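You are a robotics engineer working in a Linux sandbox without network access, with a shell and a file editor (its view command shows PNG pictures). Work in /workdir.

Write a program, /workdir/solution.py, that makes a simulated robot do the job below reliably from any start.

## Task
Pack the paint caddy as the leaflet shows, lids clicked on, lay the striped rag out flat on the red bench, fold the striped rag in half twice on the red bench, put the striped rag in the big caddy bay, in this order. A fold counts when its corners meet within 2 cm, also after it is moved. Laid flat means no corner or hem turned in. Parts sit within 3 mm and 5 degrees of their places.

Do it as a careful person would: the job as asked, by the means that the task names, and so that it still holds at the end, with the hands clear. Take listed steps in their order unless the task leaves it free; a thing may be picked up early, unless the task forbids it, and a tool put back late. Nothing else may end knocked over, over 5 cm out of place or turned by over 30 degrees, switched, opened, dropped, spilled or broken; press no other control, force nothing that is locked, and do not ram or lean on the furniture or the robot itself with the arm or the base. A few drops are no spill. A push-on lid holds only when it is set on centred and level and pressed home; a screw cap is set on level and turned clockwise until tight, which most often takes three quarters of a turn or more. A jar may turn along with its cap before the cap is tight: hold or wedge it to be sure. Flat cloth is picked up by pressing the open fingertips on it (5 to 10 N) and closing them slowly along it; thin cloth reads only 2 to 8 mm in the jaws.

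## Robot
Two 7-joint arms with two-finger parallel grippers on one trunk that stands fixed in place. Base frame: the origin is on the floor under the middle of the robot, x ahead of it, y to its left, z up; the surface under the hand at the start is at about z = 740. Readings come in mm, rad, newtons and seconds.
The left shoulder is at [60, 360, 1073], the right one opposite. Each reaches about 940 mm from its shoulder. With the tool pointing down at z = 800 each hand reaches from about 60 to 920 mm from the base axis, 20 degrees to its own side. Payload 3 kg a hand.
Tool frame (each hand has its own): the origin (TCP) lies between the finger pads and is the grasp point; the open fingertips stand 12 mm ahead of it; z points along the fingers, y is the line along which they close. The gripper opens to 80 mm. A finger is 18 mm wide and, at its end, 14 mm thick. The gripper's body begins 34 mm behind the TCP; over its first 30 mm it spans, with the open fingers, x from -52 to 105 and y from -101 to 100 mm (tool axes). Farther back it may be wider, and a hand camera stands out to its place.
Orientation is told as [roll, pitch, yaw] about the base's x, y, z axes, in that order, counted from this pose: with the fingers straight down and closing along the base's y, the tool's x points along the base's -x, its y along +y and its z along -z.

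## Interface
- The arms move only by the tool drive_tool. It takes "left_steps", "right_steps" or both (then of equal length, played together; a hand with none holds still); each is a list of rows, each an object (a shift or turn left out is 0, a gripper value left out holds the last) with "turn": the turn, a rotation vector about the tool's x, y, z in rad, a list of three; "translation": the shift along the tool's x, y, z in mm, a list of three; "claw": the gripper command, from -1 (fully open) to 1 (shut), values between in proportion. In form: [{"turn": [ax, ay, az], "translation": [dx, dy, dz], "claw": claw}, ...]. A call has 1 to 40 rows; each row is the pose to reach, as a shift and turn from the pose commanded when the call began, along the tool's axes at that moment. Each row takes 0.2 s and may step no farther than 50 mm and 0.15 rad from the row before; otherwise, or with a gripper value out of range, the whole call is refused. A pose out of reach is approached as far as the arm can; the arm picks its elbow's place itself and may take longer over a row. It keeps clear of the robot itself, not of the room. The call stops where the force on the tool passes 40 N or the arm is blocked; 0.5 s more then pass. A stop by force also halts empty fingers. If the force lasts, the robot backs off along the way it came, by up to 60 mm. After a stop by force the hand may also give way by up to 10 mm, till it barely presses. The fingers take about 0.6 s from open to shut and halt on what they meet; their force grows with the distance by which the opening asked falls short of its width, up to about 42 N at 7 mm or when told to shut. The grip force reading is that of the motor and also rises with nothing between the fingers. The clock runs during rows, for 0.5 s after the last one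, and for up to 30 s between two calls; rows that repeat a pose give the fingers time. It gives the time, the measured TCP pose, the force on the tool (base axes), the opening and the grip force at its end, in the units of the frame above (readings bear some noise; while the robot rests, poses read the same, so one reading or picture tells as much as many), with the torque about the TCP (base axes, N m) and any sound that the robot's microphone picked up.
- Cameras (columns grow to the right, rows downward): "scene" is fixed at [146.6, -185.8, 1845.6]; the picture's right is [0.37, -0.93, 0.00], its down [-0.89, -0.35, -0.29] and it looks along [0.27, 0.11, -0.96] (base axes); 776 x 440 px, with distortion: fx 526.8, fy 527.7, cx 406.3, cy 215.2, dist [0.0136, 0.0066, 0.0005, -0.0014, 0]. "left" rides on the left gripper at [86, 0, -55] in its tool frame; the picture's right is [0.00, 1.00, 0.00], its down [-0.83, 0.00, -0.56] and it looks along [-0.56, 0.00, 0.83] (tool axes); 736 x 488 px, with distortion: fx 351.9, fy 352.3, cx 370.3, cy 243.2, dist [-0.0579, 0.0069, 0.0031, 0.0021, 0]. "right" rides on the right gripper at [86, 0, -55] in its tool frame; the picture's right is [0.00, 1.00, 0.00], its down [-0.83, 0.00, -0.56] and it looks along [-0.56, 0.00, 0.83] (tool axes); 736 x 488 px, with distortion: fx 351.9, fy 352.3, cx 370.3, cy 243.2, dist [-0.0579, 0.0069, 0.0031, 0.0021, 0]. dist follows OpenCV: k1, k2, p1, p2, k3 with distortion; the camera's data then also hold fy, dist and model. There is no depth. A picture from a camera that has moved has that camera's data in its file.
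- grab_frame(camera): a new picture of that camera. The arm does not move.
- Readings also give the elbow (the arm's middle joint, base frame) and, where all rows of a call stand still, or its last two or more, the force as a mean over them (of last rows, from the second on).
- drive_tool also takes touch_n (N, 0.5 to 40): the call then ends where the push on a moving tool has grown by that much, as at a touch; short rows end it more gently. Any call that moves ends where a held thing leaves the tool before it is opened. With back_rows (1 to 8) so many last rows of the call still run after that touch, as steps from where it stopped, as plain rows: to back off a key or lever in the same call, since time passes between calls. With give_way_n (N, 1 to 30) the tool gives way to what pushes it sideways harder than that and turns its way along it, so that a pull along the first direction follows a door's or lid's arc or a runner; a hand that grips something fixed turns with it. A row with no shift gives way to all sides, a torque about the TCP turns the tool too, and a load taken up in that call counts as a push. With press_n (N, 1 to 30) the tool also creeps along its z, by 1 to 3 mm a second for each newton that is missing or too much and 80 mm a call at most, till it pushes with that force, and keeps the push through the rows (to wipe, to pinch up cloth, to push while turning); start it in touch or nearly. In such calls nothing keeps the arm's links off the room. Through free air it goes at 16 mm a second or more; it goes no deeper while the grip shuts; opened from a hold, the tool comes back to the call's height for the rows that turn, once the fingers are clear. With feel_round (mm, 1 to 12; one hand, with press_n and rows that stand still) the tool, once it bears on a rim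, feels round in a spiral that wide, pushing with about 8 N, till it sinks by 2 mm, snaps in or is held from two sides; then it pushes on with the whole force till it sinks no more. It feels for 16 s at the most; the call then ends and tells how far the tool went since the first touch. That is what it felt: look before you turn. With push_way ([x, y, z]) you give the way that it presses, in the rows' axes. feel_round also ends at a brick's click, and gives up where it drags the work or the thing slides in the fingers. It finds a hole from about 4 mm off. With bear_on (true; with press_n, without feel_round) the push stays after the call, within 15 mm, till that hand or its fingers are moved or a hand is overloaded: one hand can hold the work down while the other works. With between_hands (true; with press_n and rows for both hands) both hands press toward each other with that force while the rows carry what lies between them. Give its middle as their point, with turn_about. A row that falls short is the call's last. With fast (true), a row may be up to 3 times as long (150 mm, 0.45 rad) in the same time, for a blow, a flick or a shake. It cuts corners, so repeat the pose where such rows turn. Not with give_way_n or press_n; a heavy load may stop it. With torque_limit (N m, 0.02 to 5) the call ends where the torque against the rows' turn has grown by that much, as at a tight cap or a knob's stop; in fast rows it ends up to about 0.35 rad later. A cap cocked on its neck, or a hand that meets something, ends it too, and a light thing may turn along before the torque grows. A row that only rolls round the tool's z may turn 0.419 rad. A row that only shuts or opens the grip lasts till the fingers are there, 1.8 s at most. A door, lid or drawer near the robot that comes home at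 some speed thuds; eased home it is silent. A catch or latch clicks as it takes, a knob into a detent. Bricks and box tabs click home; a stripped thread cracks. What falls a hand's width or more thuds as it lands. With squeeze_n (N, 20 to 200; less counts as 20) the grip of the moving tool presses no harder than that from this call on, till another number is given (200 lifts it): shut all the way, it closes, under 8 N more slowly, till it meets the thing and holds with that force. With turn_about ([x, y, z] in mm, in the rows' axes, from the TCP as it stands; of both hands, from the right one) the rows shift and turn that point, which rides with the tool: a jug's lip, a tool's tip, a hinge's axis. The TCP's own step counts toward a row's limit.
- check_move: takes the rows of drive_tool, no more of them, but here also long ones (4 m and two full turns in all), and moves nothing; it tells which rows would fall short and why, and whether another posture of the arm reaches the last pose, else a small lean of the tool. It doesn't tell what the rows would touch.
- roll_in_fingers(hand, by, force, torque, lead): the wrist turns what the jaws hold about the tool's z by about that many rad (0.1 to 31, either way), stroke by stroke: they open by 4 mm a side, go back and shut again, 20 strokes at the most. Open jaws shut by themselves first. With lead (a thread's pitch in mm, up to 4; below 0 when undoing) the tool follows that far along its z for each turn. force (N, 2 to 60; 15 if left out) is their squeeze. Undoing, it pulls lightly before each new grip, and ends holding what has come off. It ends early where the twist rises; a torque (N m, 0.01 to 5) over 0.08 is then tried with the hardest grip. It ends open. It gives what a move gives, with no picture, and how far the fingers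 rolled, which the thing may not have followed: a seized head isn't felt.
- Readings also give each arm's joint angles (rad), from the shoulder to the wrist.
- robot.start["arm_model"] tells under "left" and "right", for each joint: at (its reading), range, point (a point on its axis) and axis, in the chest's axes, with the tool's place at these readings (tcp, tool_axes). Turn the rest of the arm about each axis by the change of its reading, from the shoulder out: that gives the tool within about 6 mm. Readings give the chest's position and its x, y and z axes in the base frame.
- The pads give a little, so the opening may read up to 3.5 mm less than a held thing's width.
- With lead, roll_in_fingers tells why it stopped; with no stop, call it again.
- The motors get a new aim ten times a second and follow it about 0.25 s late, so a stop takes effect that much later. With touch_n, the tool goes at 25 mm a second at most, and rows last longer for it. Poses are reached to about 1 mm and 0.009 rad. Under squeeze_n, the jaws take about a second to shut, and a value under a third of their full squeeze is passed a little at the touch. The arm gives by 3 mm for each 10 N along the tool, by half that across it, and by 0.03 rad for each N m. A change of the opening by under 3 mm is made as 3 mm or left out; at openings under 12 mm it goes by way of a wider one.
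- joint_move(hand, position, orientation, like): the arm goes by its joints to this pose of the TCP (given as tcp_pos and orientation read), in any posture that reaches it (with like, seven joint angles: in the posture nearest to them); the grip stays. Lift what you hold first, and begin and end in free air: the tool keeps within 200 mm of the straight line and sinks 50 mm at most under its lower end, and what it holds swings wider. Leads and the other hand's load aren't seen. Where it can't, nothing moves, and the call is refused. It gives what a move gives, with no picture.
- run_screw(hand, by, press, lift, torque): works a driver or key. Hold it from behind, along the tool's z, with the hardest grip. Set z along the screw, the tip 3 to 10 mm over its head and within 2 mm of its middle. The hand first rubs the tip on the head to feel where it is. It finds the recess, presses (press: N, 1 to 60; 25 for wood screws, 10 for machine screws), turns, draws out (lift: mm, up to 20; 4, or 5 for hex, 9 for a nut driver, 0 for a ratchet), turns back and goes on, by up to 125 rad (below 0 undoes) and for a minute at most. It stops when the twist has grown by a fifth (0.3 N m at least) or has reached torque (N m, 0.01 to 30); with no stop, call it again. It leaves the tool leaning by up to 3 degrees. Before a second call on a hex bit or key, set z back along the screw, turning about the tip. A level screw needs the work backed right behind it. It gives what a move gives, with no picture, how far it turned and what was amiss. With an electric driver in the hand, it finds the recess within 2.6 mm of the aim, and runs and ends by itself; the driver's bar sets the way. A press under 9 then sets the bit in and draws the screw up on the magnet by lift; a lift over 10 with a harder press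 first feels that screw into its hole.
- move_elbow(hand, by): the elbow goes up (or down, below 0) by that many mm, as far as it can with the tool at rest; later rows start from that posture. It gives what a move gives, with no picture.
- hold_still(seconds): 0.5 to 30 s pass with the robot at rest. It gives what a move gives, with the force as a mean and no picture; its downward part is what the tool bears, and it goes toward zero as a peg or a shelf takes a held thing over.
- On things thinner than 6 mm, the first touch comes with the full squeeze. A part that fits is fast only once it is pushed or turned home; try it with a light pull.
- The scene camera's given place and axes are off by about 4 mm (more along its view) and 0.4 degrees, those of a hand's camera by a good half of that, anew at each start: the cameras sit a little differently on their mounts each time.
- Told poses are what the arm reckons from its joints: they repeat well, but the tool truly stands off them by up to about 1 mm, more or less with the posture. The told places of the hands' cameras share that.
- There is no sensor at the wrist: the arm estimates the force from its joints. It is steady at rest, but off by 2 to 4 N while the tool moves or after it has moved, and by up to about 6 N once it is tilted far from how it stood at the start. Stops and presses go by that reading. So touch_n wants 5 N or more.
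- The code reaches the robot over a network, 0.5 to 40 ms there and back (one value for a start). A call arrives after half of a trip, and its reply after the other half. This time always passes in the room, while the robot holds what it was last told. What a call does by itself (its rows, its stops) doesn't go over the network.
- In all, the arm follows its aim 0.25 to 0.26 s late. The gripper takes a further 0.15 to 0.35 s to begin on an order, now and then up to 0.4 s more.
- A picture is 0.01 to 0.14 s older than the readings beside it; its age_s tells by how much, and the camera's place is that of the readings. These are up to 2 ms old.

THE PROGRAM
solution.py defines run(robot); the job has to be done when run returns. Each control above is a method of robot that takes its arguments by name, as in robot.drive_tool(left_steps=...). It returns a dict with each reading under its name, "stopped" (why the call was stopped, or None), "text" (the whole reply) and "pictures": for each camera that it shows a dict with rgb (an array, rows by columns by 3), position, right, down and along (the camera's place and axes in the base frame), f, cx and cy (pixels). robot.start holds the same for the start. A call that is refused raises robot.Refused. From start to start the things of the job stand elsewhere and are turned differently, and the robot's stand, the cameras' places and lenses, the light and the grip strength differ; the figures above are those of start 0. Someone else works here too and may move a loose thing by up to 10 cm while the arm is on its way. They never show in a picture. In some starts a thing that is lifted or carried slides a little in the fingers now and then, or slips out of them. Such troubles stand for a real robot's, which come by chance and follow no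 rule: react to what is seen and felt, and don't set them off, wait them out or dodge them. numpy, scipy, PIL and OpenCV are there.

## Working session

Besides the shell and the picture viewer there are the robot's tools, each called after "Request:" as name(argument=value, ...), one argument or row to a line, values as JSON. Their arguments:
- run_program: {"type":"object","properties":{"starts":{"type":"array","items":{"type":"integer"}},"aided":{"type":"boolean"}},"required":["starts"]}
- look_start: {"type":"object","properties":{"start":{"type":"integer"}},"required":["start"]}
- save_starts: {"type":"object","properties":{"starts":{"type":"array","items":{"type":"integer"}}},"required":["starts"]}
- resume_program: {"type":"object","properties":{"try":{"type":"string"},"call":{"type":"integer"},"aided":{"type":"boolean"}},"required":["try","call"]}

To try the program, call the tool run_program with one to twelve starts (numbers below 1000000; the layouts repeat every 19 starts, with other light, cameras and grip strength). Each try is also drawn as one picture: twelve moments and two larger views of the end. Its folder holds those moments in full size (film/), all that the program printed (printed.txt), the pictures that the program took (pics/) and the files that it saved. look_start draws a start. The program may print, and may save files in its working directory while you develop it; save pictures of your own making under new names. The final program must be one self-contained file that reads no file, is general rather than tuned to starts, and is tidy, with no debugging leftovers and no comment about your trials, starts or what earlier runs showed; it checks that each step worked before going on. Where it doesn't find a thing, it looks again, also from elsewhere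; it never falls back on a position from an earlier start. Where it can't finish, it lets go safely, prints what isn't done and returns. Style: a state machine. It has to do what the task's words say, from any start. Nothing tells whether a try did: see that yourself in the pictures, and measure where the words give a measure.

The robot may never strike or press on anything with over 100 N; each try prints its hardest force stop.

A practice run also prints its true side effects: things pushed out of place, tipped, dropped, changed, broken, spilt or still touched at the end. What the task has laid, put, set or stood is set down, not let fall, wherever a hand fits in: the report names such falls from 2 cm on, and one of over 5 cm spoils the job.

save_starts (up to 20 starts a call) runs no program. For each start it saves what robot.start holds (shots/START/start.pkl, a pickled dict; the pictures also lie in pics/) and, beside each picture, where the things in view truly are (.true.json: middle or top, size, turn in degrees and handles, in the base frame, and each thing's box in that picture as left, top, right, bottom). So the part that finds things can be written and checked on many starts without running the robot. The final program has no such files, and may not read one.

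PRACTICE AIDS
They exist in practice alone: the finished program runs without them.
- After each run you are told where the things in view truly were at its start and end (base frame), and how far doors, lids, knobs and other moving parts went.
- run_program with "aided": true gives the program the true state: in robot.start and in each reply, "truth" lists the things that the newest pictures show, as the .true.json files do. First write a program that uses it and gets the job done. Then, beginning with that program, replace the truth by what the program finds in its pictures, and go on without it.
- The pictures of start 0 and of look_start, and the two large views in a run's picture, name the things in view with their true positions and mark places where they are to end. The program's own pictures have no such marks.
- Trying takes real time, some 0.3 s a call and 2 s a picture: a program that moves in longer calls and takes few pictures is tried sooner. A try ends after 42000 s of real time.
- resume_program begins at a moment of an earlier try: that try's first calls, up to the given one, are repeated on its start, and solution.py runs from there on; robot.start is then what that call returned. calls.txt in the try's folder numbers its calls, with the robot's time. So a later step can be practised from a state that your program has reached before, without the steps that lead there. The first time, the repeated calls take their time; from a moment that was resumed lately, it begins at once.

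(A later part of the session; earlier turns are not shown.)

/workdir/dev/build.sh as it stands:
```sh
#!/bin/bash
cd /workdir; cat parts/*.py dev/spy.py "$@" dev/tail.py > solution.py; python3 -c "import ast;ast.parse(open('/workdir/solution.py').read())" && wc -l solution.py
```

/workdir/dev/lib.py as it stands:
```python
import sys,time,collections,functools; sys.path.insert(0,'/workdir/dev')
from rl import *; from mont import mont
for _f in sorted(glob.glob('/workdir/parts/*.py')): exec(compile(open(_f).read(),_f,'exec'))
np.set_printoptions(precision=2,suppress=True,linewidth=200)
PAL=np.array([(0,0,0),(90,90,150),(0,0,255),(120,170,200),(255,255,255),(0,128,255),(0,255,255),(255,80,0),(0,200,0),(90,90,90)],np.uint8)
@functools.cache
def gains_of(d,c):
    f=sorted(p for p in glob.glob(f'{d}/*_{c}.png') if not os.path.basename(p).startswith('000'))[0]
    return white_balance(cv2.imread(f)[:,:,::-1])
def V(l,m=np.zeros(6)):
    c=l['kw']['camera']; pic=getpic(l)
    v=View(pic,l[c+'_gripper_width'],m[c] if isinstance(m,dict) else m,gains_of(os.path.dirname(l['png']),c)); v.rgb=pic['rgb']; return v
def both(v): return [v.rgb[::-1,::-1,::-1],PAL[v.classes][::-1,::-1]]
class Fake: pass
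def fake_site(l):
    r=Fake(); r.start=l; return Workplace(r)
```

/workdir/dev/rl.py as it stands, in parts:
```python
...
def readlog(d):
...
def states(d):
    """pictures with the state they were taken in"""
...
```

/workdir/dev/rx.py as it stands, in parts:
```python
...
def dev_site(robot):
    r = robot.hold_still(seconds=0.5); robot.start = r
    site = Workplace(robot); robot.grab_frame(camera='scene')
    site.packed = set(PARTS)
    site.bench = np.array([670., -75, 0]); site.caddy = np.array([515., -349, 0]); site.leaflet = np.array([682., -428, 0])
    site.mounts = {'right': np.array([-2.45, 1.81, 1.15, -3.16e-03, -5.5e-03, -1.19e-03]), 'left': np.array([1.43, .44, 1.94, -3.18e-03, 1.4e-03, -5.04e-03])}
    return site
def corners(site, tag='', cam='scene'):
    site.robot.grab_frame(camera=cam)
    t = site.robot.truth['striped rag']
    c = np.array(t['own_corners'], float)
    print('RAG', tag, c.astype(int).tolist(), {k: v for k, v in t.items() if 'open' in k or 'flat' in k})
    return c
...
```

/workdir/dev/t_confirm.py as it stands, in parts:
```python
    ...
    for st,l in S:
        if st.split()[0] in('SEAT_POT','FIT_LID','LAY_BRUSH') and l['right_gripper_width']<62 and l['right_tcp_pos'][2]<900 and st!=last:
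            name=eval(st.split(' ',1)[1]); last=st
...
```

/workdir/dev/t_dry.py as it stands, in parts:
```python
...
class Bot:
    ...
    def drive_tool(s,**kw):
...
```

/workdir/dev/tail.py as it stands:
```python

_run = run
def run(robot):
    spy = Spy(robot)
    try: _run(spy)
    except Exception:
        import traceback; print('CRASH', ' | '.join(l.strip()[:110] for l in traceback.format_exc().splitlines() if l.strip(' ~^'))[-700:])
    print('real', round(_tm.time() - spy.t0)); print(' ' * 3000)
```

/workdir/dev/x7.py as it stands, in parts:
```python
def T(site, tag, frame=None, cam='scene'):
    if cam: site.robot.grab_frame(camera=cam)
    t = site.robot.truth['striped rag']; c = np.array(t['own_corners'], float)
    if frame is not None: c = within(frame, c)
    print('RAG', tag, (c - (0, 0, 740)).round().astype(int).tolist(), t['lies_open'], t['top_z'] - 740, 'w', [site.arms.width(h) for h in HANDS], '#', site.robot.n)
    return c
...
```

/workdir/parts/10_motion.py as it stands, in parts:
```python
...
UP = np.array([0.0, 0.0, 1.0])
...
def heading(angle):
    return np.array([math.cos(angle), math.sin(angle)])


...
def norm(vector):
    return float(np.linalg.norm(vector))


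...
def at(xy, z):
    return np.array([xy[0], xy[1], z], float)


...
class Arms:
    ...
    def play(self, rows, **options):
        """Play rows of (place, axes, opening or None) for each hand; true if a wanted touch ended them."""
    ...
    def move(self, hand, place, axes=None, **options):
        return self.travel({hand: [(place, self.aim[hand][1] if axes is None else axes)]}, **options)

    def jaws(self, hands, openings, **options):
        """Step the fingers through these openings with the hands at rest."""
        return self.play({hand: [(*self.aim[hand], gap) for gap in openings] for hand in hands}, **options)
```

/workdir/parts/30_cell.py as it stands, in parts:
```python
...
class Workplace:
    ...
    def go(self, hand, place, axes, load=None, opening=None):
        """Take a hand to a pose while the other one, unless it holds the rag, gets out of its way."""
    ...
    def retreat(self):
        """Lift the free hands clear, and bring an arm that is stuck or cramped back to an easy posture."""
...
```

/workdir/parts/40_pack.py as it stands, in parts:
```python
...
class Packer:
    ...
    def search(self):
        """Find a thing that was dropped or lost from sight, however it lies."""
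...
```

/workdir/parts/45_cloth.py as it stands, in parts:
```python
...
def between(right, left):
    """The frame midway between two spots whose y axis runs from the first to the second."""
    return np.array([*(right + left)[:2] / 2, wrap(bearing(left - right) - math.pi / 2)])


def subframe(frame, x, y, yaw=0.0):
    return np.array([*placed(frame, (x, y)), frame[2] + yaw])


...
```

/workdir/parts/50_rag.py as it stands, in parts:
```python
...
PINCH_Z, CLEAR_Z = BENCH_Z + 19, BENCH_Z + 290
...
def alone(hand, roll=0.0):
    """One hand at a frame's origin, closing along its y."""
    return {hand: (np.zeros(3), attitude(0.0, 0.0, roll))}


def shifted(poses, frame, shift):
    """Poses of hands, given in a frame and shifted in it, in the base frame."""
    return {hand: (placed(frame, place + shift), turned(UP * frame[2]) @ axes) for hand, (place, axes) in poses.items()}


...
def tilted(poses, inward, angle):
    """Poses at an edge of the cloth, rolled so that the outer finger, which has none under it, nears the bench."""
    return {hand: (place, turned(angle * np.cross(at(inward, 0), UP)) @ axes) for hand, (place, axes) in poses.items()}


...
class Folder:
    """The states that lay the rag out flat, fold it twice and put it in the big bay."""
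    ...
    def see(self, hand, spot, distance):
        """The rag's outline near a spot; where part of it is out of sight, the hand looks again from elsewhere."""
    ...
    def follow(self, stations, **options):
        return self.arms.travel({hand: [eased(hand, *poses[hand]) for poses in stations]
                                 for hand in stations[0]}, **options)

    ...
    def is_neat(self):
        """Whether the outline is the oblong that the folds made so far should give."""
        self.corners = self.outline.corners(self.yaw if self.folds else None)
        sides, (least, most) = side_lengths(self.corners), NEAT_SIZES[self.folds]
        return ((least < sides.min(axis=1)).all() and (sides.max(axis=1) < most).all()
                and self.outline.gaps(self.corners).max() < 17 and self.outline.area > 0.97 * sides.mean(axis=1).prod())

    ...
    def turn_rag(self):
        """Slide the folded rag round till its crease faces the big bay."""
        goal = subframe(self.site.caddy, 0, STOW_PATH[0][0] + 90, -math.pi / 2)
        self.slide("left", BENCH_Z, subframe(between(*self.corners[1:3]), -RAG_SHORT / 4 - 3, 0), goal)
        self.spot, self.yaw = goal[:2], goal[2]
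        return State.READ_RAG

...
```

View /workdir/view/a.png

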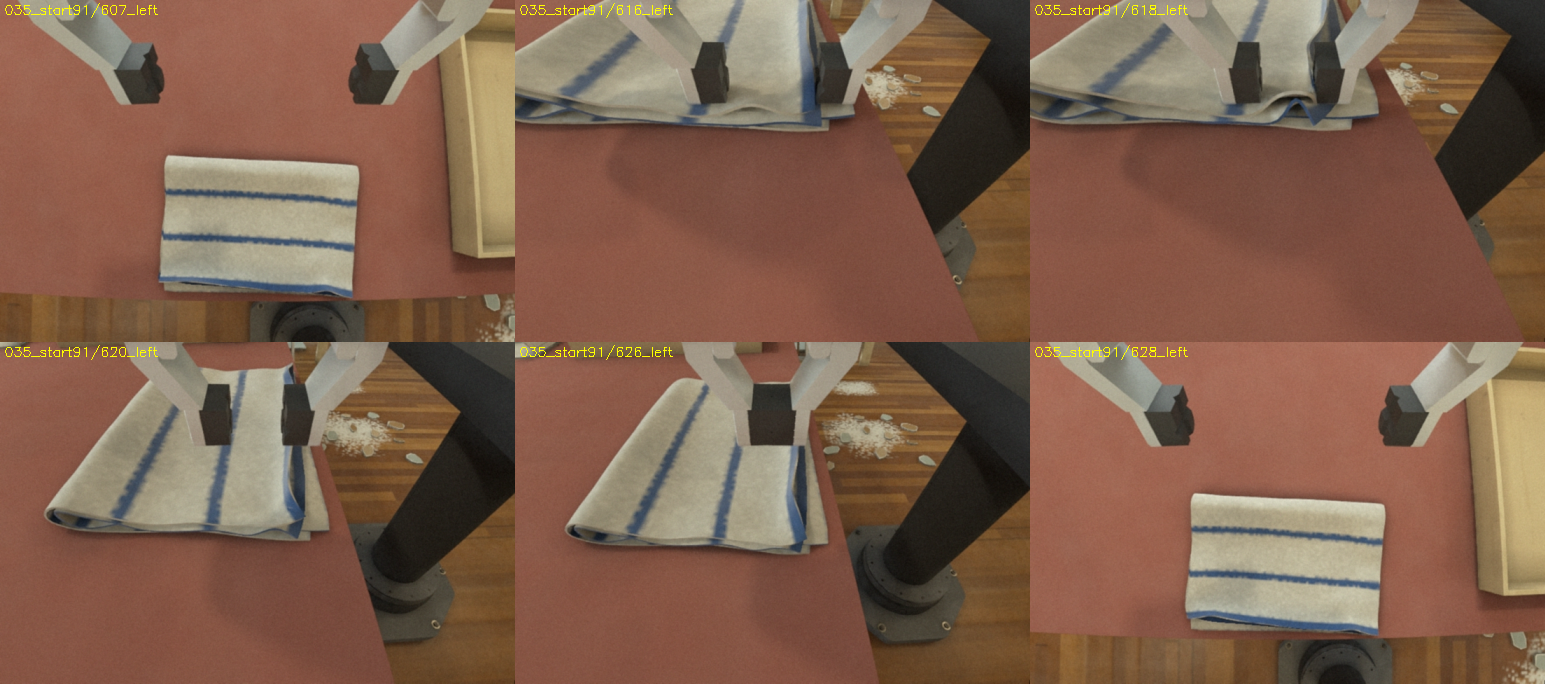

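```bash
cd /workdir/dev; cat > e9.py <<'E'
def run(robot):
    site = dev_site(robot); f = Folder(site); arms = site.arms; f.spot = np.array([510., 200]); f.folds = 2; f.yaw = 0.0
    robot.drive_tool(left_steps=[{}], right_steps=[{}], squeeze_n=200)
    f.see("left", f.spot, 290); f.is_neat()
    f.turn_rag(); f.see("left", f.spot, 290); f.is_neat(); site.retreat()
    for hold, opening, tilt in ((18, 32, 0.11), (18, 32, 0.06), (24, 38, 0.07)):
        frame = subframe(between(f.corners[1], f.corners[2]), 0, 0, math.pi / 2)
        T(site, f'before {hold} {opening} {tilt}', frame, None)
        inward = heading(frame[2] + math.pi / 2)
        poses = shifted(alone("right"), frame, (0, hold - opening / 2, PINCH_Z + 3))
        site.go("right", poses["right"][0] + 90 * UP, poses["right"][1], opening=opening)
        poses = tilted(poses, inward, tilt); axes = poses["right"][1]
        f.follow([shifted(poses, np.zeros(3), 22 * UP)], opening=opening)
        f.follow([poses], touch_n=10)
        arms.jaws(["right"], [opening] * 3, press_n=8)
        T(site, 'pressed', frame, 'right')
        w = opening
        for goal in (hold, 12, 0):
            gaps = [w, *np.linspace(w, goal, 3), goal, goal, goal]; lag = [w, *gaps[:-1]]
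            arms.play({"right": [(arms.aim["right"][0] + at(inward, 0) * (w - max(l, 6)) / 2, axes, g) for g, l in zip(gaps, lag)]}, press_n=8)
            T(site, f'closed {goal}', frame, 'right'); w = goal
        arms.move("right", arms.aim["right"][0] + 15 * UP, speed=60)
        T(site, 'lifted', frame, 'right')
        arms.move("right", arms.aim["right"][0] - 8 * UP, speed=60)
        arms.jaws(["right"], [20]); arms.move("right", arms.aim["right"][0] + 120 * UP)
        f.see("left", f.spot, 290); f.is_neat(); site.retreat()
E
./build.sh dev/e6.py dev/site.py.txt dev/x7.py dev/e9.py
```

```text
2628 solution.py
```

Request:
resume_program(
  try="034_start91",
  call=553,
  aided=true,
)

```text
start 91: the program ran to its end; ended at 917 s after 71 calls; force stops 0; side effects: none; picture: runs/036_start91/film.png
truly, at the start (base frame, mm): green sample pot middle [600.0, 513.0, 771.0], turned 169.0 degrees; blue sample pot middle [857.0, 444.0, 771.0], turned 175.0 degrees; yellow sample pot middle [487.0, 220.0, 771.0], turned 29.0 degrees; orange sample pot middle [804.0, 340.0, 771.0], turned -88.0 degrees; sash brush middle [544.0, 30.0, 748.0], turned -99.0 degrees; green pot lid middle [640.0, 424.0, 747.0], turned 7.0 degrees; blue pot lid middle [528.0, 128.0, 747.0], turned -65.0 degrees; yellow pot lid middle [469.0, 567.0, 747.0], turned 144.0 degrees; orange pot lid middle [542.0, 321.0, 747.0], turned -140.0 degrees; striped rag middle [731.0, 196.0, 756.0], its own corners [[611.0, 206.0, 741.0], [693.0, 259.0, 742.0], [886.0, 237.0, 741.0], [778.0, 119.0, 777.0]], 23% lying open; red bench top [770.0, 75.0, 740.0], turned -90.0 degrees; big caddy bay top [615.0, -131.0, 746.0], turned -90.0 degrees; paint caddy middle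 [615.0, -200.0, 758.0], turned -90.0 degrees; leaflet middle [935.0, -250.0, 873.0], turned -86.0 degrees
truly, at the end (base frame, mm): green sample pot middle [514.0, -274.0, 777.0], turned 150.0 degrees; blue sample pot middle [580.0, -273.0, 777.0], turned 173.0 degrees; yellow sample pot middle [650.0, -274.0, 777.0], turned 29.0 degrees; orange sample pot middle [717.0, -274.0, 777.0], turned -95.0 degrees; sash brush middle [615.0, -337.0, 768.0], turned -91.0 degrees; green pot lid middle [514.0, -274.0, 806.0], turned 6.0 degrees; blue pot lid middle [580.0, -273.0, 806.0], turned -69.0 degrees; yellow pot lid middle [650.0, -274.0, 806.0], turned 144.0 degrees; orange pot lid middle [717.0, -274.0, 806.0], turned -137.0 degrees; striped rag middle [618.0, 201.0, 745.0], its own corners [[707.0, 290.0, 748.0], [693.0, 305.0, 741.0], [702.0, 296.0, 741.0], [704.0, 273.0, 758.0]], 27% lying open; red bench top [770.0, 75.0, 740.0], turned -90.0 degrees; big caddy bay top [615.0, -130.0, 746.0], turned -90.0 degrees; paint caddy middle [615.0, -199.0, 758.0], turned -90.0 degrees
```

```bash
cd /workdir; grep -E "^(RAG|QUAD|TRUE)|press" runs/036_start91/printed.txt | cut -c1-170; f=$(ls runs/036_start91/pics/*_right.png | tail -15); python3 - $f <<'E'
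import sys,cv2,numpy as np
ims=[cv2.resize(cv2.imread(p)[20:220,240:500],None,fx=1.3,fy=1.3) for p in sys.argv[1:]]
cv2.imwrite('/workdir/view/a.png',np.vstack([np.hstack(ims[i:i+5]) for i in (0,5,10)]))
E
```

```text
QUAD 2 True [[149.0, 153.0], [226.0, 218.0]] [0.0, 4.0, 2.0, 8.0] 0.999
TRUE 2 [[446, 311, 746], [432, 304, 742], [443, 309, 741], [448, 304, 761]] xy 16 3d 25 0.26 761.0
  #11 t=831.5 r=1.2 L3 [504.9, 195.5, 761.8] o[0.001, -0.005, -0.042] F[0.5, -0.6, 2.5] w79.4 {'press_n': 6} 
  #12 t=835.5 r=14.7 L17 [616.2, 180.2, 756.2] o[0.0, 0.0, -1.571] F[-4.0, -1.9, 4.5] w79.4 {'press_n': 6} 
QUAD 2 True [[149.0, 157.0], [225.0, 219.0]] [1.0, 5.0, 2.0, 9.0] 0.996
TRUE 2 [[704, 288, 745], [689, 304, 742], [698, 296, 741], [698, 284, 760]] xy 22 3d 28 0.27 762.0
RAG before 18 32 0.11 [[114, 138, 5], [104, 157, 2], [110, 147, 1], [107, 136, 20]] 0.27 22.0 w [79.4, 0.0] # 17
  #21 t=852.1 r=3.4 R3 [631.3, 125.8, 755.8] o[0.106, -0.007, 0.279] F[1.2, -0.3, 1.4] w31.9 {'press_n': 8} 
RAG pressed [[114, 138, 5], [104, 157, 2], [110, 147, 1], [107, 135, 21]] 0.27 25.0 w [79.4, 31.9] # 22
  #23 t=854.5 r=9.1 R7 [631.1, 132.3, 754.5] o[0.11, 0.0, 0.274] F[1.6, -3.5, 6.4] w17.9 {'press_n': 8} 
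RAG closed 18 [[115, 137, 6], [105, 156, 2], [110, 145, 1], [108, 134, 21]] 0.26 24.0 w [79.4, 17.9] # 24
  #25 t=857.3 r=10.4 R7 [630.4, 135.5, 755.0] o[0.117, -0.002, 0.277] F[0.5, -3.2, 7.6] w10.3 {'press_n': 8} 
RAG closed 12 [[115, 137, 6], [105, 156, 2], [110, 145, 1], [108, 134, 21]] 0.26 24.0 w [79.4, 10.3] # 26
  #27 t=859.5 r=7.7 R7 [629.8, 138.7, 755.4] o[0.106, 0.004, 0.285] F[0.6, -3.3, 8.6] w0.0 {'press_n': 8} 
RAG closed 0 [[115, 138, 5], [105, 157, 2], [110, 146, 1], [108, 134, 21]] 0.26 24.0 w [79.4, 0.0] # 28
RAG lifted [[115, 138, 6], [105, 156, 2], [110, 146, 1], [108, 134, 21]] 0.27 22.0 w [79.4, 0.0] # 30
QUAD 2 True [[150.0, 159.0], [224.0, 221.0]] [1.0, 4.0, 1.0, 10.0] 0.996
TRUE 2 [[704, 287, 745], [690, 302, 742], [698, 294, 741], [699, 282, 760]] xy 22 3d 28 0.27 762.0
RAG before 18 32 0.06 [[113, 140, 5], [104, 159, 2], [109, 149, 1], [107, 137, 20]] 0.27 22.0 w [79.4, 20.1] # 35
  #39 t=875.3 r=3.6 R3 [633.6, 122.9, 756.3] o[0.058, 0.003, 0.279] F[0.6, -0.7, 1.8] w31.9 {'press_n': 8} 
RAG pressed [[113, 140, 5], [104, 159, 2], [109, 149, 1], [107, 137, 20]] 0.27 23.0 w [79.4, 31.9] # 40
  #41 t=877.5 r=7.2 R7 [632.7, 130.0, 754.8] o[0.067, -0.005, 0.274] F[1.4, -2.3, 7.4] w17.9 {'press_n': 8} 
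RAG closed 18 [[115, 138, 5], [104, 156, 2], [109, 146, 1], [107, 135, 21]] 0.26 24.0 w [79.4, 17.9] # 42
  #43 t=879.5 r=6.6 R7 [631.7, 133.1, 755.2] o[0.057, 0.004, 0.281] F[0.5, -2.4, 7.6] w11.8 {'press_n': 8} 
RAG closed 12 [[115, 138, 5], [104, 157, 2], [109, 146, 1], [107, 135, 21]] 0.26 24.0 w [79.4, 11.8] # 44
  #45 t=881.9 r=9.2 R7 [631.2, 136.0, 755.6] o[0.059, 0.0, 0.281] F[0.8, -2.6, 8.0] w0.0 {'press_n': 8} 
RAG closed 0 [[115, 138, 5], [104, 157, 2], [110, 147, 1], [107, 135, 21]] 0.26 23.0 w [79.4, 0.0] # 46
RAG lifted [[115, 138, 5], [104, 157, 2], [110, 147, 1], [107, 135, 21]] 0.27 22.0 w [79.4, 0.0] # 48
QUAD 2 True [[149.0, 159.0], [223.0, 222.0]] [0.0, 4.0, 3.0, 10.0] 0.997
TRUE 2 [[706, 285, 745], [691, 300, 742], [699, 291, 741], [700, 280, 760]] xy 22 3d 28 0.27 762.0
RAG before 24 38 0.07 [[113, 140, 5], [103, 159, 2], [108, 148, 1], [106, 137, 20]] 0.27 22.0 w [79.4, 20.1] # 53
  #57 t=899.6 r=3.3 R3 [634.3, 123.9, 755.0] o[0.066, -0.009, 0.276] F[0.4, -0.8, 0.8] w38.0 {'press_n': 8} 
RAG pressed [[113, 140, 5], [103, 159, 2], [108, 148, 1], [106, 137, 20]] 0.27 22.0 w [79.4, 38.0] # 58
  #59 t=901.9 r=8.0 R7 [633.8, 130.8, 754.3] o[0.075, -0.004, 0.279] F[2.1, -4.7, 8.2] w24.3 {'press_n': 8} 
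RAG closed 24 [[114, 138, 5], [103, 157, 2], [110, 146, 1], [107, 135, 21]] 0.27 23.0 w [79.4, 24.3] # 60
  #61 t=904.8 r=11.3 R7 [632.6, 137.3, 754.9] o[0.071, 0.009, 0.279] F[2.1, -2.8, 6.8] w11.8 {'press_n': 8} 
RAG closed 12 [[116, 142, 6], [107, 160, 2], [112, 149, 1], [110, 130, 20]] 0.26 26.0 w [79.4, 11.8] # 62
  #63 t=907.0 r=7.9 R7 [631.5, 139.4, 755.0] o[0.066, -0.003, 0.279] F[1.5, -3.7, 7.8] w6.8 {'press_n': 8} 
RAG closed 0 [[116, 143, 6], [106, 161, 1], [112, 150, 1], [110, 132, 20]] 0.26 26.0 w [79.4, 6.8] # 64
RAG lifted [[115, 144, 7], [106, 162, 1], [112, 151, 1], [107, 129, 19]] 0.26 25.0 w [79.4, 1.9] # 66
QUAD 2 True [[148.0, 163.0], [218.0, 222.0]] [2.0, 3.0, 7.0, 12.0] 0.993
TRUE 2 [[707, 290, 748], [693, 305, 741], [702, 296, 741], [704, 273, 758]] xy 34 3d 38 0.27 761.0
```

View /workdir/view/a.png

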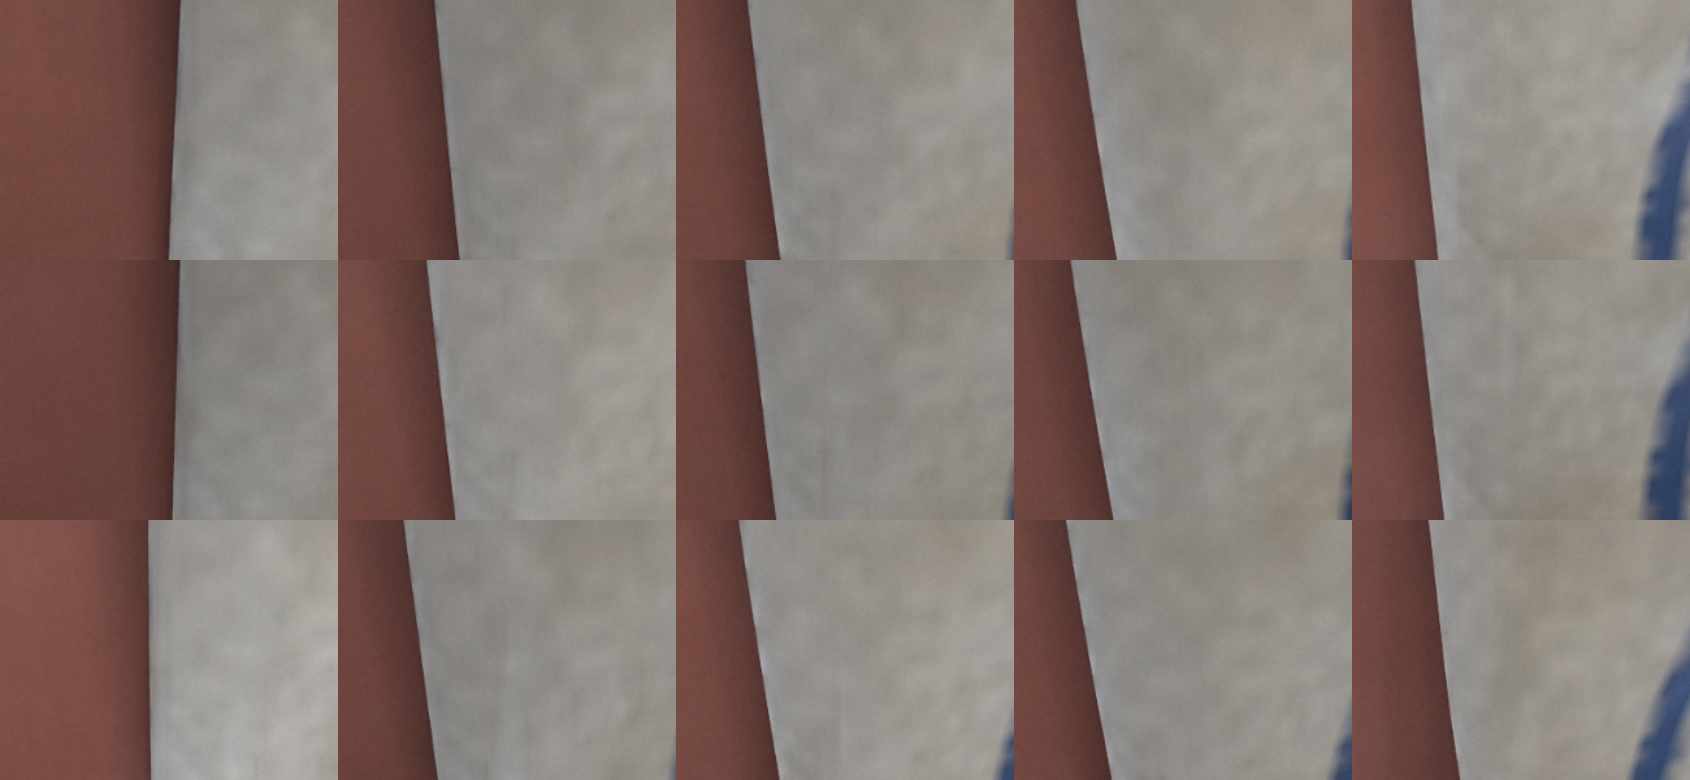

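```bash
cd /workdir; f=$(ls runs/036_start91/pics/*_right.png | tail -15); python3 - $f <<'E'
import sys,cv2,numpy as np
print(cv2.imread(sys.argv[1]).shape)
ims=[cv2.resize(cv2.imread(p),(400,270),interpolation=cv2.INTER_AREA) for p in sys.argv[1:]]
cv2.imwrite('/workdir/view/a.png',np.vstack([np.hstack(ims[i:i+5]) for i in (0,5,10)]))
E
```

```text
(488, 736, 3)
```

View /workdir/view/a.png

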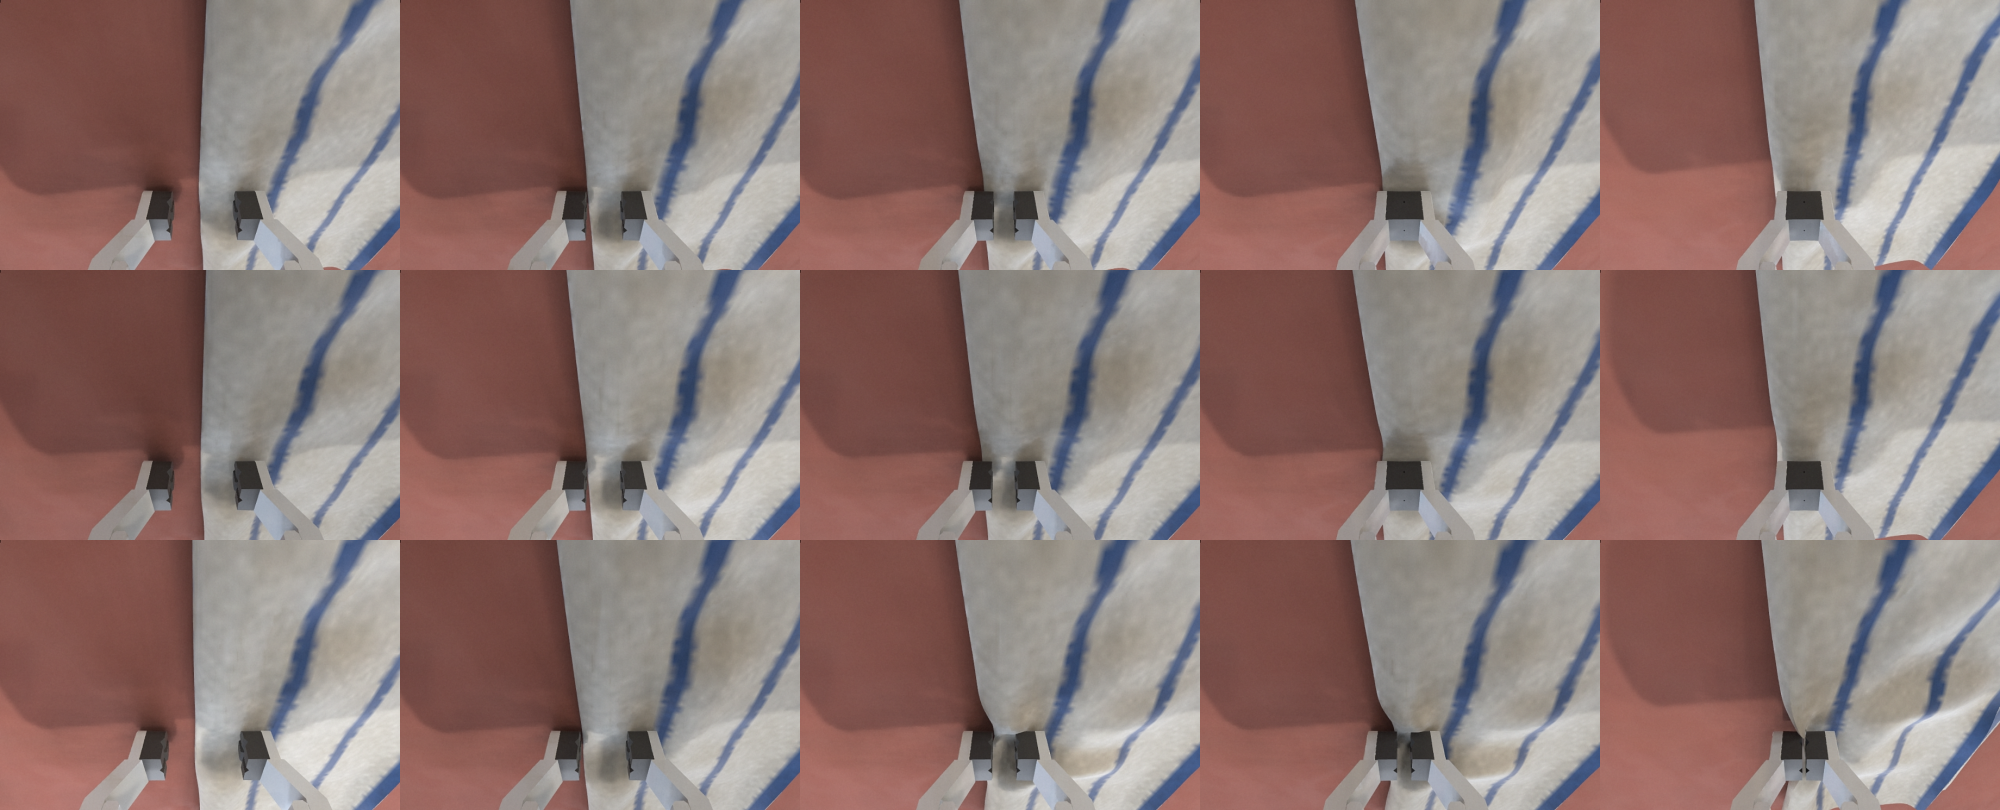

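```bash
cd /workdir/dev; cat > v_stow.py <<'E'
from lib import *
import sys
ims=[]
for s in (96,104,114,117,119,120,125,127,78,130):
    d=f'/workdir/runs/034_start{s}'
    S=states(d); L=readlog(d); byn={l['n']:l for l in L}; k=0
    for st,l in S:
        p=byn.get(l['n']-1)
        if st.startswith('STOW') and p and p['kw'].get('press_n')==8 and 'png' in l:
            w=p['right_gripper_width']; w2=byn[l['n']+1].get('right_gripper_width')
            if w<2 and k: continue
            k+=w<2
            im=cv2.resize(cv2.imread(l['png'])[230:450,260:480],None,fx=1.25,fy=1.25)
            cv2.putText(im,f'{s} #{l["n"]} {w} {w2}',(3,15),0,0.5,(0,255,255),1); ims.append(im)
ims+= [ims[0]*0]*(-len(ims)%7)
cv2.imwrite('/workdir/view/a.png',np.vstack([np.hstack(ims[i:i+7]) for i in range(0,len(ims),7)]))
E
python3 v_stow.py
```

```text
(no output)
```

View /workdir/view/a.png

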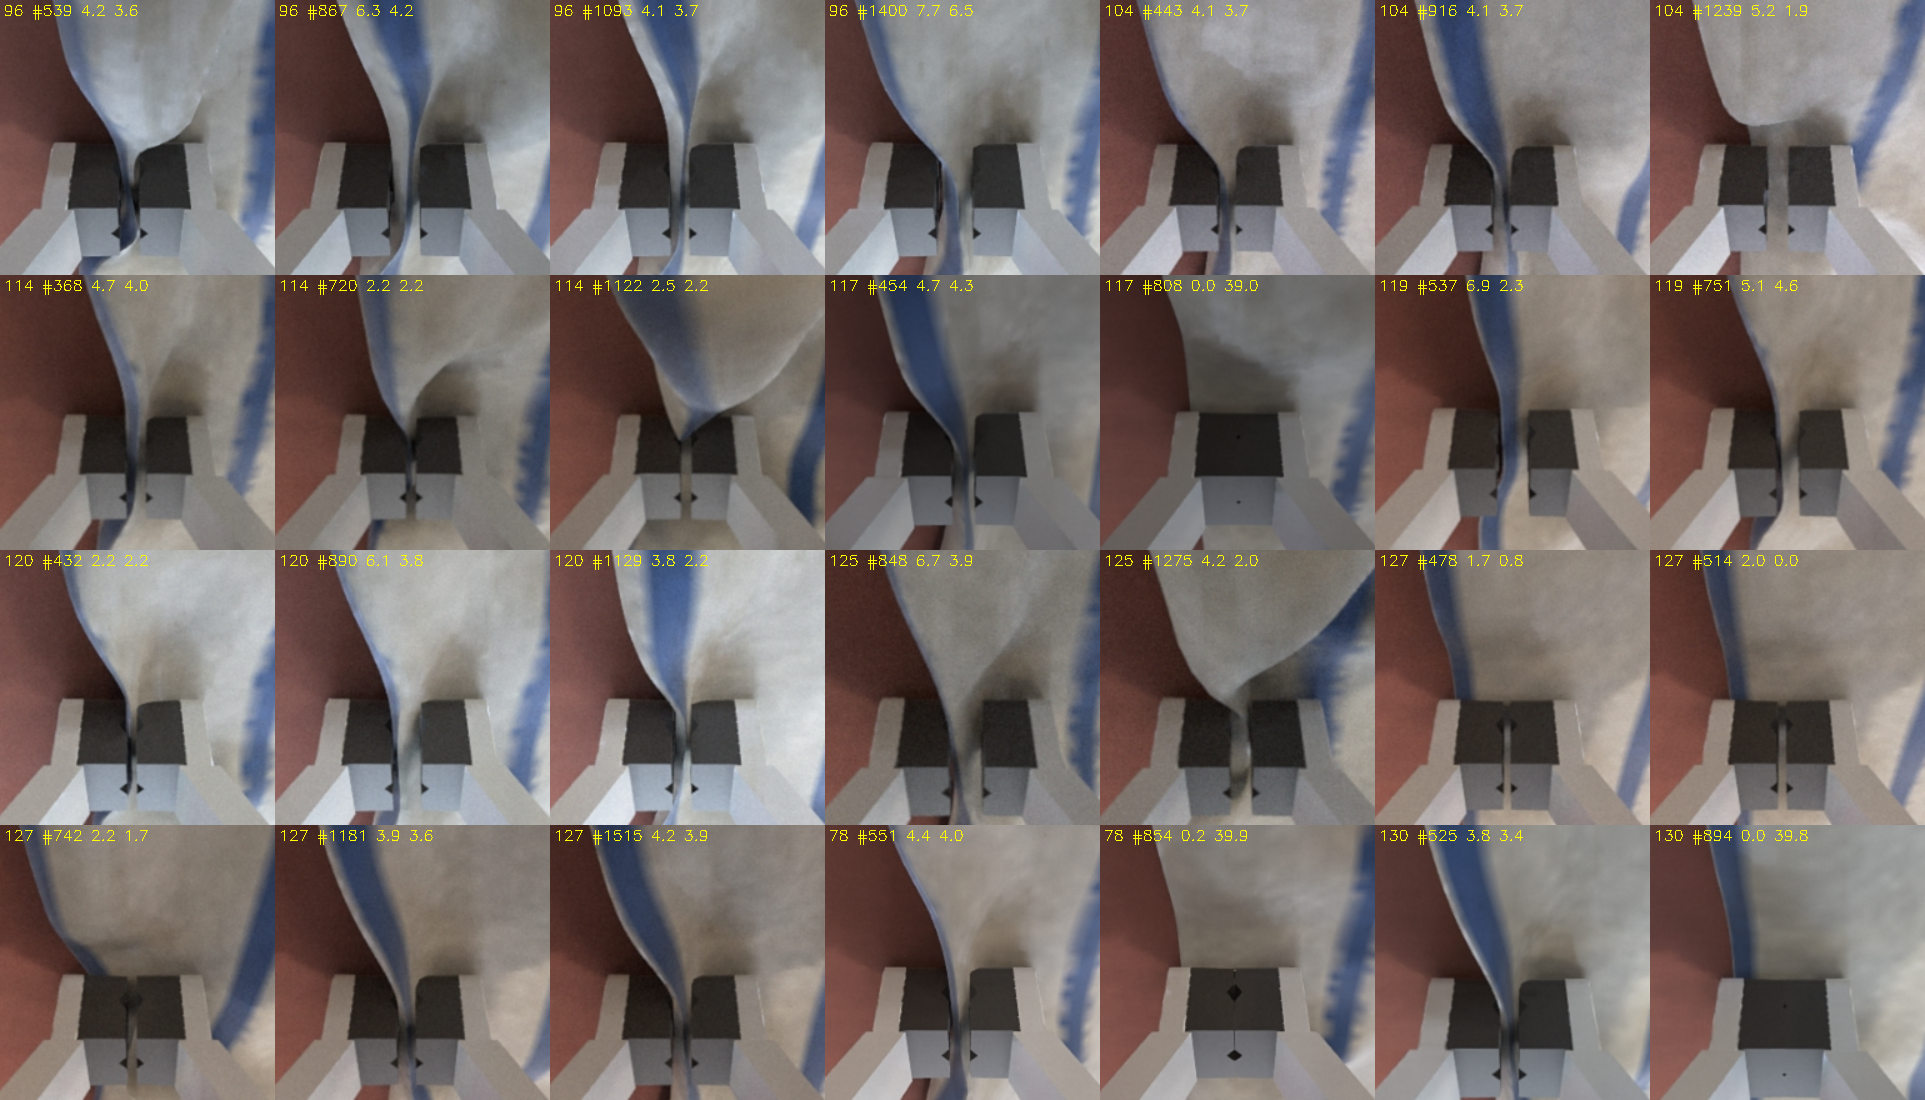

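```bash
cd /workdir/dev; cat v033.py | head -60; grep -hE "^RAG (mock|bay|staged)" ../runs/033_start*/printed.txt | cut -c1-170 | head -60; cat > s_turn.py <<'E'
import sys,glob,re,ast,numpy as np
for d in sorted(glob.glob(f'/workdir/runs/{sys.argv[1]}_start*/'),key=lambda d:int(d.split('start')[1][:-1])):
    s=d.split('start')[1][:-1]; st=''; seq=[]
    for line in open(d+'printed.txt'):
        if line.startswith('=='): st=line.split()[1]
        if line.startswith('== FOLD_TWICE'): seq=[]; on=True
        if line.startswith('QUAD 2'): q=np.array(ast.literal_eval(re.search(r'\[\[.*?\]\]',line).group(0)))
        if line.startswith('TRUE 2') and st=='READ_RAG':
            c=np.array(ast.literal_eval(re.search(r'\[\[.*?\]\]',line).group(0))); dd=c[:,None]-c
            if len(seq)<3: seq.append(f'{q.ravel().astype(int)} xy {np.linalg.norm(dd[...,:2],axis=2).max():.0f} 3d {np.linalg.norm(dd,axis=2).max():.0f}')
        if seq and (line.startswith('RAG bay') or line.startswith('Setback in STOW')) and on: print(s,' | '.join(seq)); on=False
E
python3 s_turn.py 034
```

```text
CAP = 4300
_ne3 = Folder.is_neat
def closeups(f, hand, z):
    c = f.corners[0] if False else np.array(f.site.robot.truth['striped rag']['own_corners'])[:, :2].mean(axis=0)
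    for pitch, roll in ((0.6, 0.0), (0.3, 0.25)):
        f.site.look_at(hand, at(c, z), 200, attitude(0.0, pitch, roll))
    print('RAG closeup #', f.site.robot.n)
def _neat3(self):
    r = _ne3(self)
    if self.folds == 2:
        c = np.array(self.site.robot.truth['striped rag']['own_corners'], float)
        return np.ptp(c, axis=0).max() < 45
    return r
Folder.is_neat = _neat3
_fp = fold_path
def variant(robot):
    global STOW_HOLD, STOW_OPENING, STOW_TILT, fold_path
    k = [0, 1, 2, 3, 5, 7, 9, 10, 12, 14, 16, 18]
    k = k.index(robot.layout) if robot.layout in k else 0
    STOW_HOLD, STOW_OPENING, STOW_TILT = ((30., 44., .09), (18., 32., .11), (48., 60., .07))[k % 3]
    STOW_PATH[-1] = (STOW_HOLD - 18, 774, -0.3)
    STOW_PATH[-2] = (STOW_HOLD + 30, 790, -0.25)
    if k % 2:
        fold_path = lambda half: _fp(half) if half > 180 else _fp(half)[:3] + [(60, BENCH_Z + 60, 0.4), (23, BENCH_Z + 53, 0.68)]
    print('RAG variant', robot.layout, 'hold', STOW_HOLD, 'high', k % 2)
_tr = Folder.turn_rag
def _turn(self):
    if not getattr(self, 'mocked', 0):
        if not getattr(self, 'seen', 0): self.seen = 1; closeups(self, 'left', 745)
        goal = subframe(self.site.caddy, 0, STOW_PATH[0][0] + 90 + 75, -math.pi / 2)
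        self.slide("left", BENCH_Z, subframe(between(*self.corners[1:3]), -RAG_SHORT / 4 - 3, 0), goal)
        self.spot, self.yaw = goal[:2], goal[2]
        return State.READ_RAG
    return _tr(self)
Folder.turn_rag = _turn
_st = Folder.stow_rag
def _stow(self):
    site, arms = self.site, self.arms
    fr = subframe(site.caddy, 0, 0, -math.pi / 2)
    frame = subframe(between(self.corners[1], self.corners[2]), 0, 0, math.pi / 2)
    if abs(wrap(frame[2] - site.caddy[2])) > 0.15 or abs(within(site.caddy, frame[:2])[0]) > 25:
        return State.TURN_RAG
    T(site, 'staged', fr, None)
    if not getattr(self, 'mocked', 0):
        self.mocked = 1
        site.go('right', at(frame, 900), attitude())
        self.take_crease(frame); T(site, 'mockpinch', fr, None)
        x, y, _ = within(site.caddy, arms.aim['right'][0])
        path = [(0, 762, 0), (15, 790, -.25), (35, 815, -.45), (55, 790, -.25), (75, 774, -.3)]
        self.follow([shifted(alone("right", r), site.caddy, (x, y - d, z)) for d, z, r in path[:3]], speed=70)
        T(site, 'mockup', fr, 'right')
        self.follow([shifted(alone("right", r), site.caddy, (x, y - d, z)) for d, z, r in path[3:]], speed=70)
        T(site, 'mockdown', fr, 'right')
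        onward = at(heading(site.caddy[2] - math.pi / 2), 0)
        arms.move("right", arms.aim["right"][0] + 4 * onward - 9 * UP)
        self.let_go(20, [3 * onward + 15 * UP, 10 * onward + 50 * UP])
        T(site, 'mockgone', fr, 'right')
        self.spot = placed(site.caddy, (x, y - 75 + 73 - STOW_HOLD))
        return State.READ_RAG
RAG staged [[-556, 87, 3], [-541, 90, 6], [-540, 95, 1], [-543, 88, 20]] 0.27 20.0 w [79.9, 0.0] # 428
RAG mockpinch [[-550, 91, 3], [-535, 93, 5], [-534, 98, 1], [-537, 92, 20]] 0.25 29.0 w [79.9, 7.3] # 435
RAG mockup [[-476, 105, 3], [-463, 105, 5], [-460, 110, 1], [-464, 105, 20]] 0.2 73.0 w [79.9, 4.6] # 437
RAG mockdown [[-459, 105, 3], [-446, 106, 5], [-444, 111, 1], [-447, 105, 20]] 0.24 32.0 w [79.9, 4.6] # 439
RAG mockgone [[-459, 106, 3], [-447, 107, 5], [-445, 112, 1], [-447, 106, 20]] 0.26 20.0 w [79.9, 19.7] # 443
RAG staged [[-459, 106, 3], [-447, 107, 5], [-445, 112, 1], [-447, 106, 20]] 0.26 20.0 w [79.9, 19.7] # 445
RAG bay [[-129, 105, 9], [-119, 103, 10], [-116, 106, 7], [-119, 102, 27]] 0.26 27.0 w [79.9, 19.7] # 459
RAG staged [[-526, 103, 16], [-516, 102, 1], [-521, 103, 2], [-535, 98, 1]] 0.27 19.0 w [79.8, 0.0] # 427
RAG mockpinch [[-520, 113, 15], [-511, 113, 1], [-517, 115, 2], [-532, 111, 1]] 0.24 29.0 w [79.8, 10.5] # 434
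RAG mockup [[-475, 102, 12], [-471, 103, 1], [-477, 104, 2], [-491, 98, 2]] 0.2 80.0 w [79.8, 7.0] # 436
RAG mockdown [[-460, 98, 12], [-459, 100, 1], [-464, 101, 2], [-477, 93, 2]] 0.24 42.0 w [79.8, 7.0] # 438
RAG mockgone [[-460, 100, 12], [-459, 101, 1], [-465, 101, 2], [-476, 93, 2]] 0.26 25.0 w [79.8, 19.5] # 442
RAG staged [[-460, 100, 12], [-459, 101, 1], [-465, 101, 2], [-476, 93, 2]] 0.26 25.0 w [79.8, 19.5] # 444
RAG bay [[-134, 100, 22], [-143, 98, 8], [-147, 97, 10], [-152, 89, 10]] 0.25 35.0 w [79.8, 20.2] # 458
RAG staged [[-517, 109, 3], [-543, 92, 1], [-534, 103, 4], [-517, 104, 1]] 0.27 18.0 w [79.8, 0.0] # 414
RAG mockpinch [[-520, 112, 3], [-545, 95, 1], [-534, 104, 3], [-519, 106, 1]] 0.25 21.0 w [79.8, 10.3] # 421
RAG mockup [[-458, 105, 4], [-479, 87, 4], [-467, 96, 3], [-457, 100, 1]] 0.2 77.0 w [79.8, 7.8] # 423
RAG mockdown [[-444, 104, 4], [-464, 84, 3], [-452, 93, 3], [-443, 99, 1]] 0.24 36.0 w [79.8, 7.8] # 425
RAG mockgone [[-442, 105, 4], [-462, 85, 4], [-450, 94, 3], [-441, 99, 1]] 0.26 25.0 w [79.8, 19.9] # 429
RAG staged [[-442, 105, 4], [-462, 85, 4], [-450, 94, 3], [-441, 99, 1]] 0.26 25.0 w [79.8, 19.9] # 431
RAG bay [[-114, 114, 9], [-129, 106, 17], [-110, 116, 10], [-116, 110, 7]] 0.25 38.0 w [79.8, 20.3] # 445
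RAG staged [[-533, 102, 1], [-526, 97, 2], [-517, 105, 1], [-522, 87, 7]] 0.26 35.0 w [79.6, 0.0] # 415
RAG mockpinch [[-544, 98, 1], [-536, 92, 2], [-527, 101, 1], [-533, 82, 7]] 0.22 34.0 w [79.6, 7.1] # 422
RAG mockup [[-474, 101, 1], [-469, 96, 1], [-460, 104, 1], [-463, 86, 7]] 0.18 89.0 w [79.6, 4.1] # 424
RAG mockdown [[-464, 99, 1], [-459, 94, 1], [-451, 102, 1], [-452, 84, 8]] 0.22 48.0 w [79.6, 4.1] # 426
RAG mockgone [[-465, 100, 1], [-461, 95, 1], [-453, 103, 1], [-454, 85, 8]] 0.25 36.0 w [79.6, 20.0] # 430
RAG staged [[-465, 100, 1], [-461, 95, 1], [-453, 103, 1], [-454, 85, 8]] 0.25 36.0 w [79.6, 20.0] # 432
RAG bay [[-152, 92, 10], [-151, 86, 9], [-149, 93, 7], [-140, 63, 13]] 0.24 44.0 w [79.6, 20.0] # 446
RAG staged [[-525, 100, 17], [-511, 103, 1], [-521, 101, 2], [-529, 94, 13]] 0.28 22.0 w [79.9, 0.0] # 372
RAG mockpinch [[-518, 101, 18], [-507, 105, 1], [-516, 104, 2], [-522, 95, 15]] 0.24 29.0 w [79.9, 4.1] # 379
RAG mockup [[-451, 101, 18], [-443, 105, 1], [-453, 105, 2], [-458, 95, 17]] 0.21 75.0 w [79.9, 4.1] # 381
RAG mockdown [[-437, 101, 18], [-430, 107, 1], [-440, 106, 2], [-445, 96, 15]] 0.25 33.0 w [79.9, 4.1] # 383
RAG mockgone [[-439, 101, 19], [-433, 109, 1], [-443, 108, 2], [-448, 97, 15]] 0.26 22.0 w [79.9, 20.1] # 387
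RAG staged [[-439, 101, 19], [-433, 109, 1], [-443, 108, 2], [-448, 97, 15]] 0.26 22.0 w [79.9, 20.1] # 389
RAG bay [[-107, 116, 25], [-115, 114, 7], [-119, 116, 8], [-118, 107, 22]] 0.25 31.0 w [79.9, 20.1] # 403
78 [151 152 227 225] xy 27 3d 27 | [152 151 226 226] xy 26 3d 29 | [153 150 225 227] xy 24 3d 28
78 [150 156 225 218] xy 14 3d 18 | [150 158 224 219] xy 15 3d 18 | [151 157 223 219] xy 13 3d 18
91 [150 154 227 219] xy 16 3d 25 | [150 157 226 220] xy 20 3d 27 | [149 158 226 221] xy 21 3d 28
96 [156 155 222 224] xy 13 3d 21 | [156 154 221 223] xy 11 3d 20
96 [150 157 222 216] xy 12 3d 20 | [150 157 222 217] xy 12 3d 19
96 [152 155 223 218] xy 13 3d 17 | [152 155 224 217] xy 12 3d 17
96 [156 151 225 228] xy 17 3d 38 | [156 152 225 223] xy 17 3d 39 | [156 152 224 221] xy 18 3d 41
104 [152 155 226 222] xy 10 3d 11 | [153 154 225 224] xy 11 3d 11
104 [155 149 227 223] xy 30 3d 30 | [156 150 223 225] xy 30 3d 31
104 [154 153 232 218] xy 25 3d 29 | [152 152 229 220] xy 23 3d 27
114 [153 160 224 221] xy 16 3d 21 | [153 160 224 221] xy 16 3d 22
114 [158 157 228 217] xy 19 3d 28 | [157 158 227 218] xy 19 3d 28 | [157 159 226 218] xy 19 3d 29
114 [151 160 225 217] xy 14 3d 18 | [153 158 223 219] xy 14 3d 18 | [154 158 221 219] xy 15 3d 18
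117 [153 151 227 217] xy 9 3d 18 | [153 152 226 218] xy 9 3d 19
117 [153 159 226 222] xy 19 3d 20 | [153 161 225 222] xy 21 3d 22 | [153 160 225 222] xy 21 3d 22
119 [154 155 229 218] xy 11 3d 19 | [154 155 228 221] xy 10 3d 19
119 [152 155 227 215] xy 22 3d 24 | [153 157 225 217] xy 20 3d 22
120 [158 164 226 220] xy 39 3d 39 | [156 163 225 220] xy 39 3d 39
120 [151 149 224 219] xy 12 3d 18 | [151 152 224 219] xy 13 3d 17 | [151 153 224 220] xy 13 3d 16
120 [155 168 226 214] xy 24 3d 26 | [156 168 230 213] xy 25 3d 27
125 [153 150 225 226] xy 29 3d 30 | [154 149 224 225] xy 29 3d 30
125 [151 156 222 217] xy 11 3d 21 | [150 156 222 217] xy 12 3d 21
127 [152 155 225 217] xy 9 3d 10 | [151 156 224 217] xy 11 3d 11
127 [151 152 228 223] xy 19 3d 20 | [153 155 228 224] xy 20 3d 21
127 [153 151 225 223] xy 13 3d 14 | [155 150 223 222] xy 12 3d 15
130 [151 151 220 228] xy 28 3d 28 | [155 150 221 228] xy 29 3d 29
130 [150 165 223 220] xy 19 3d 22 | [150 163 222 220] xy 19 3d 21
```

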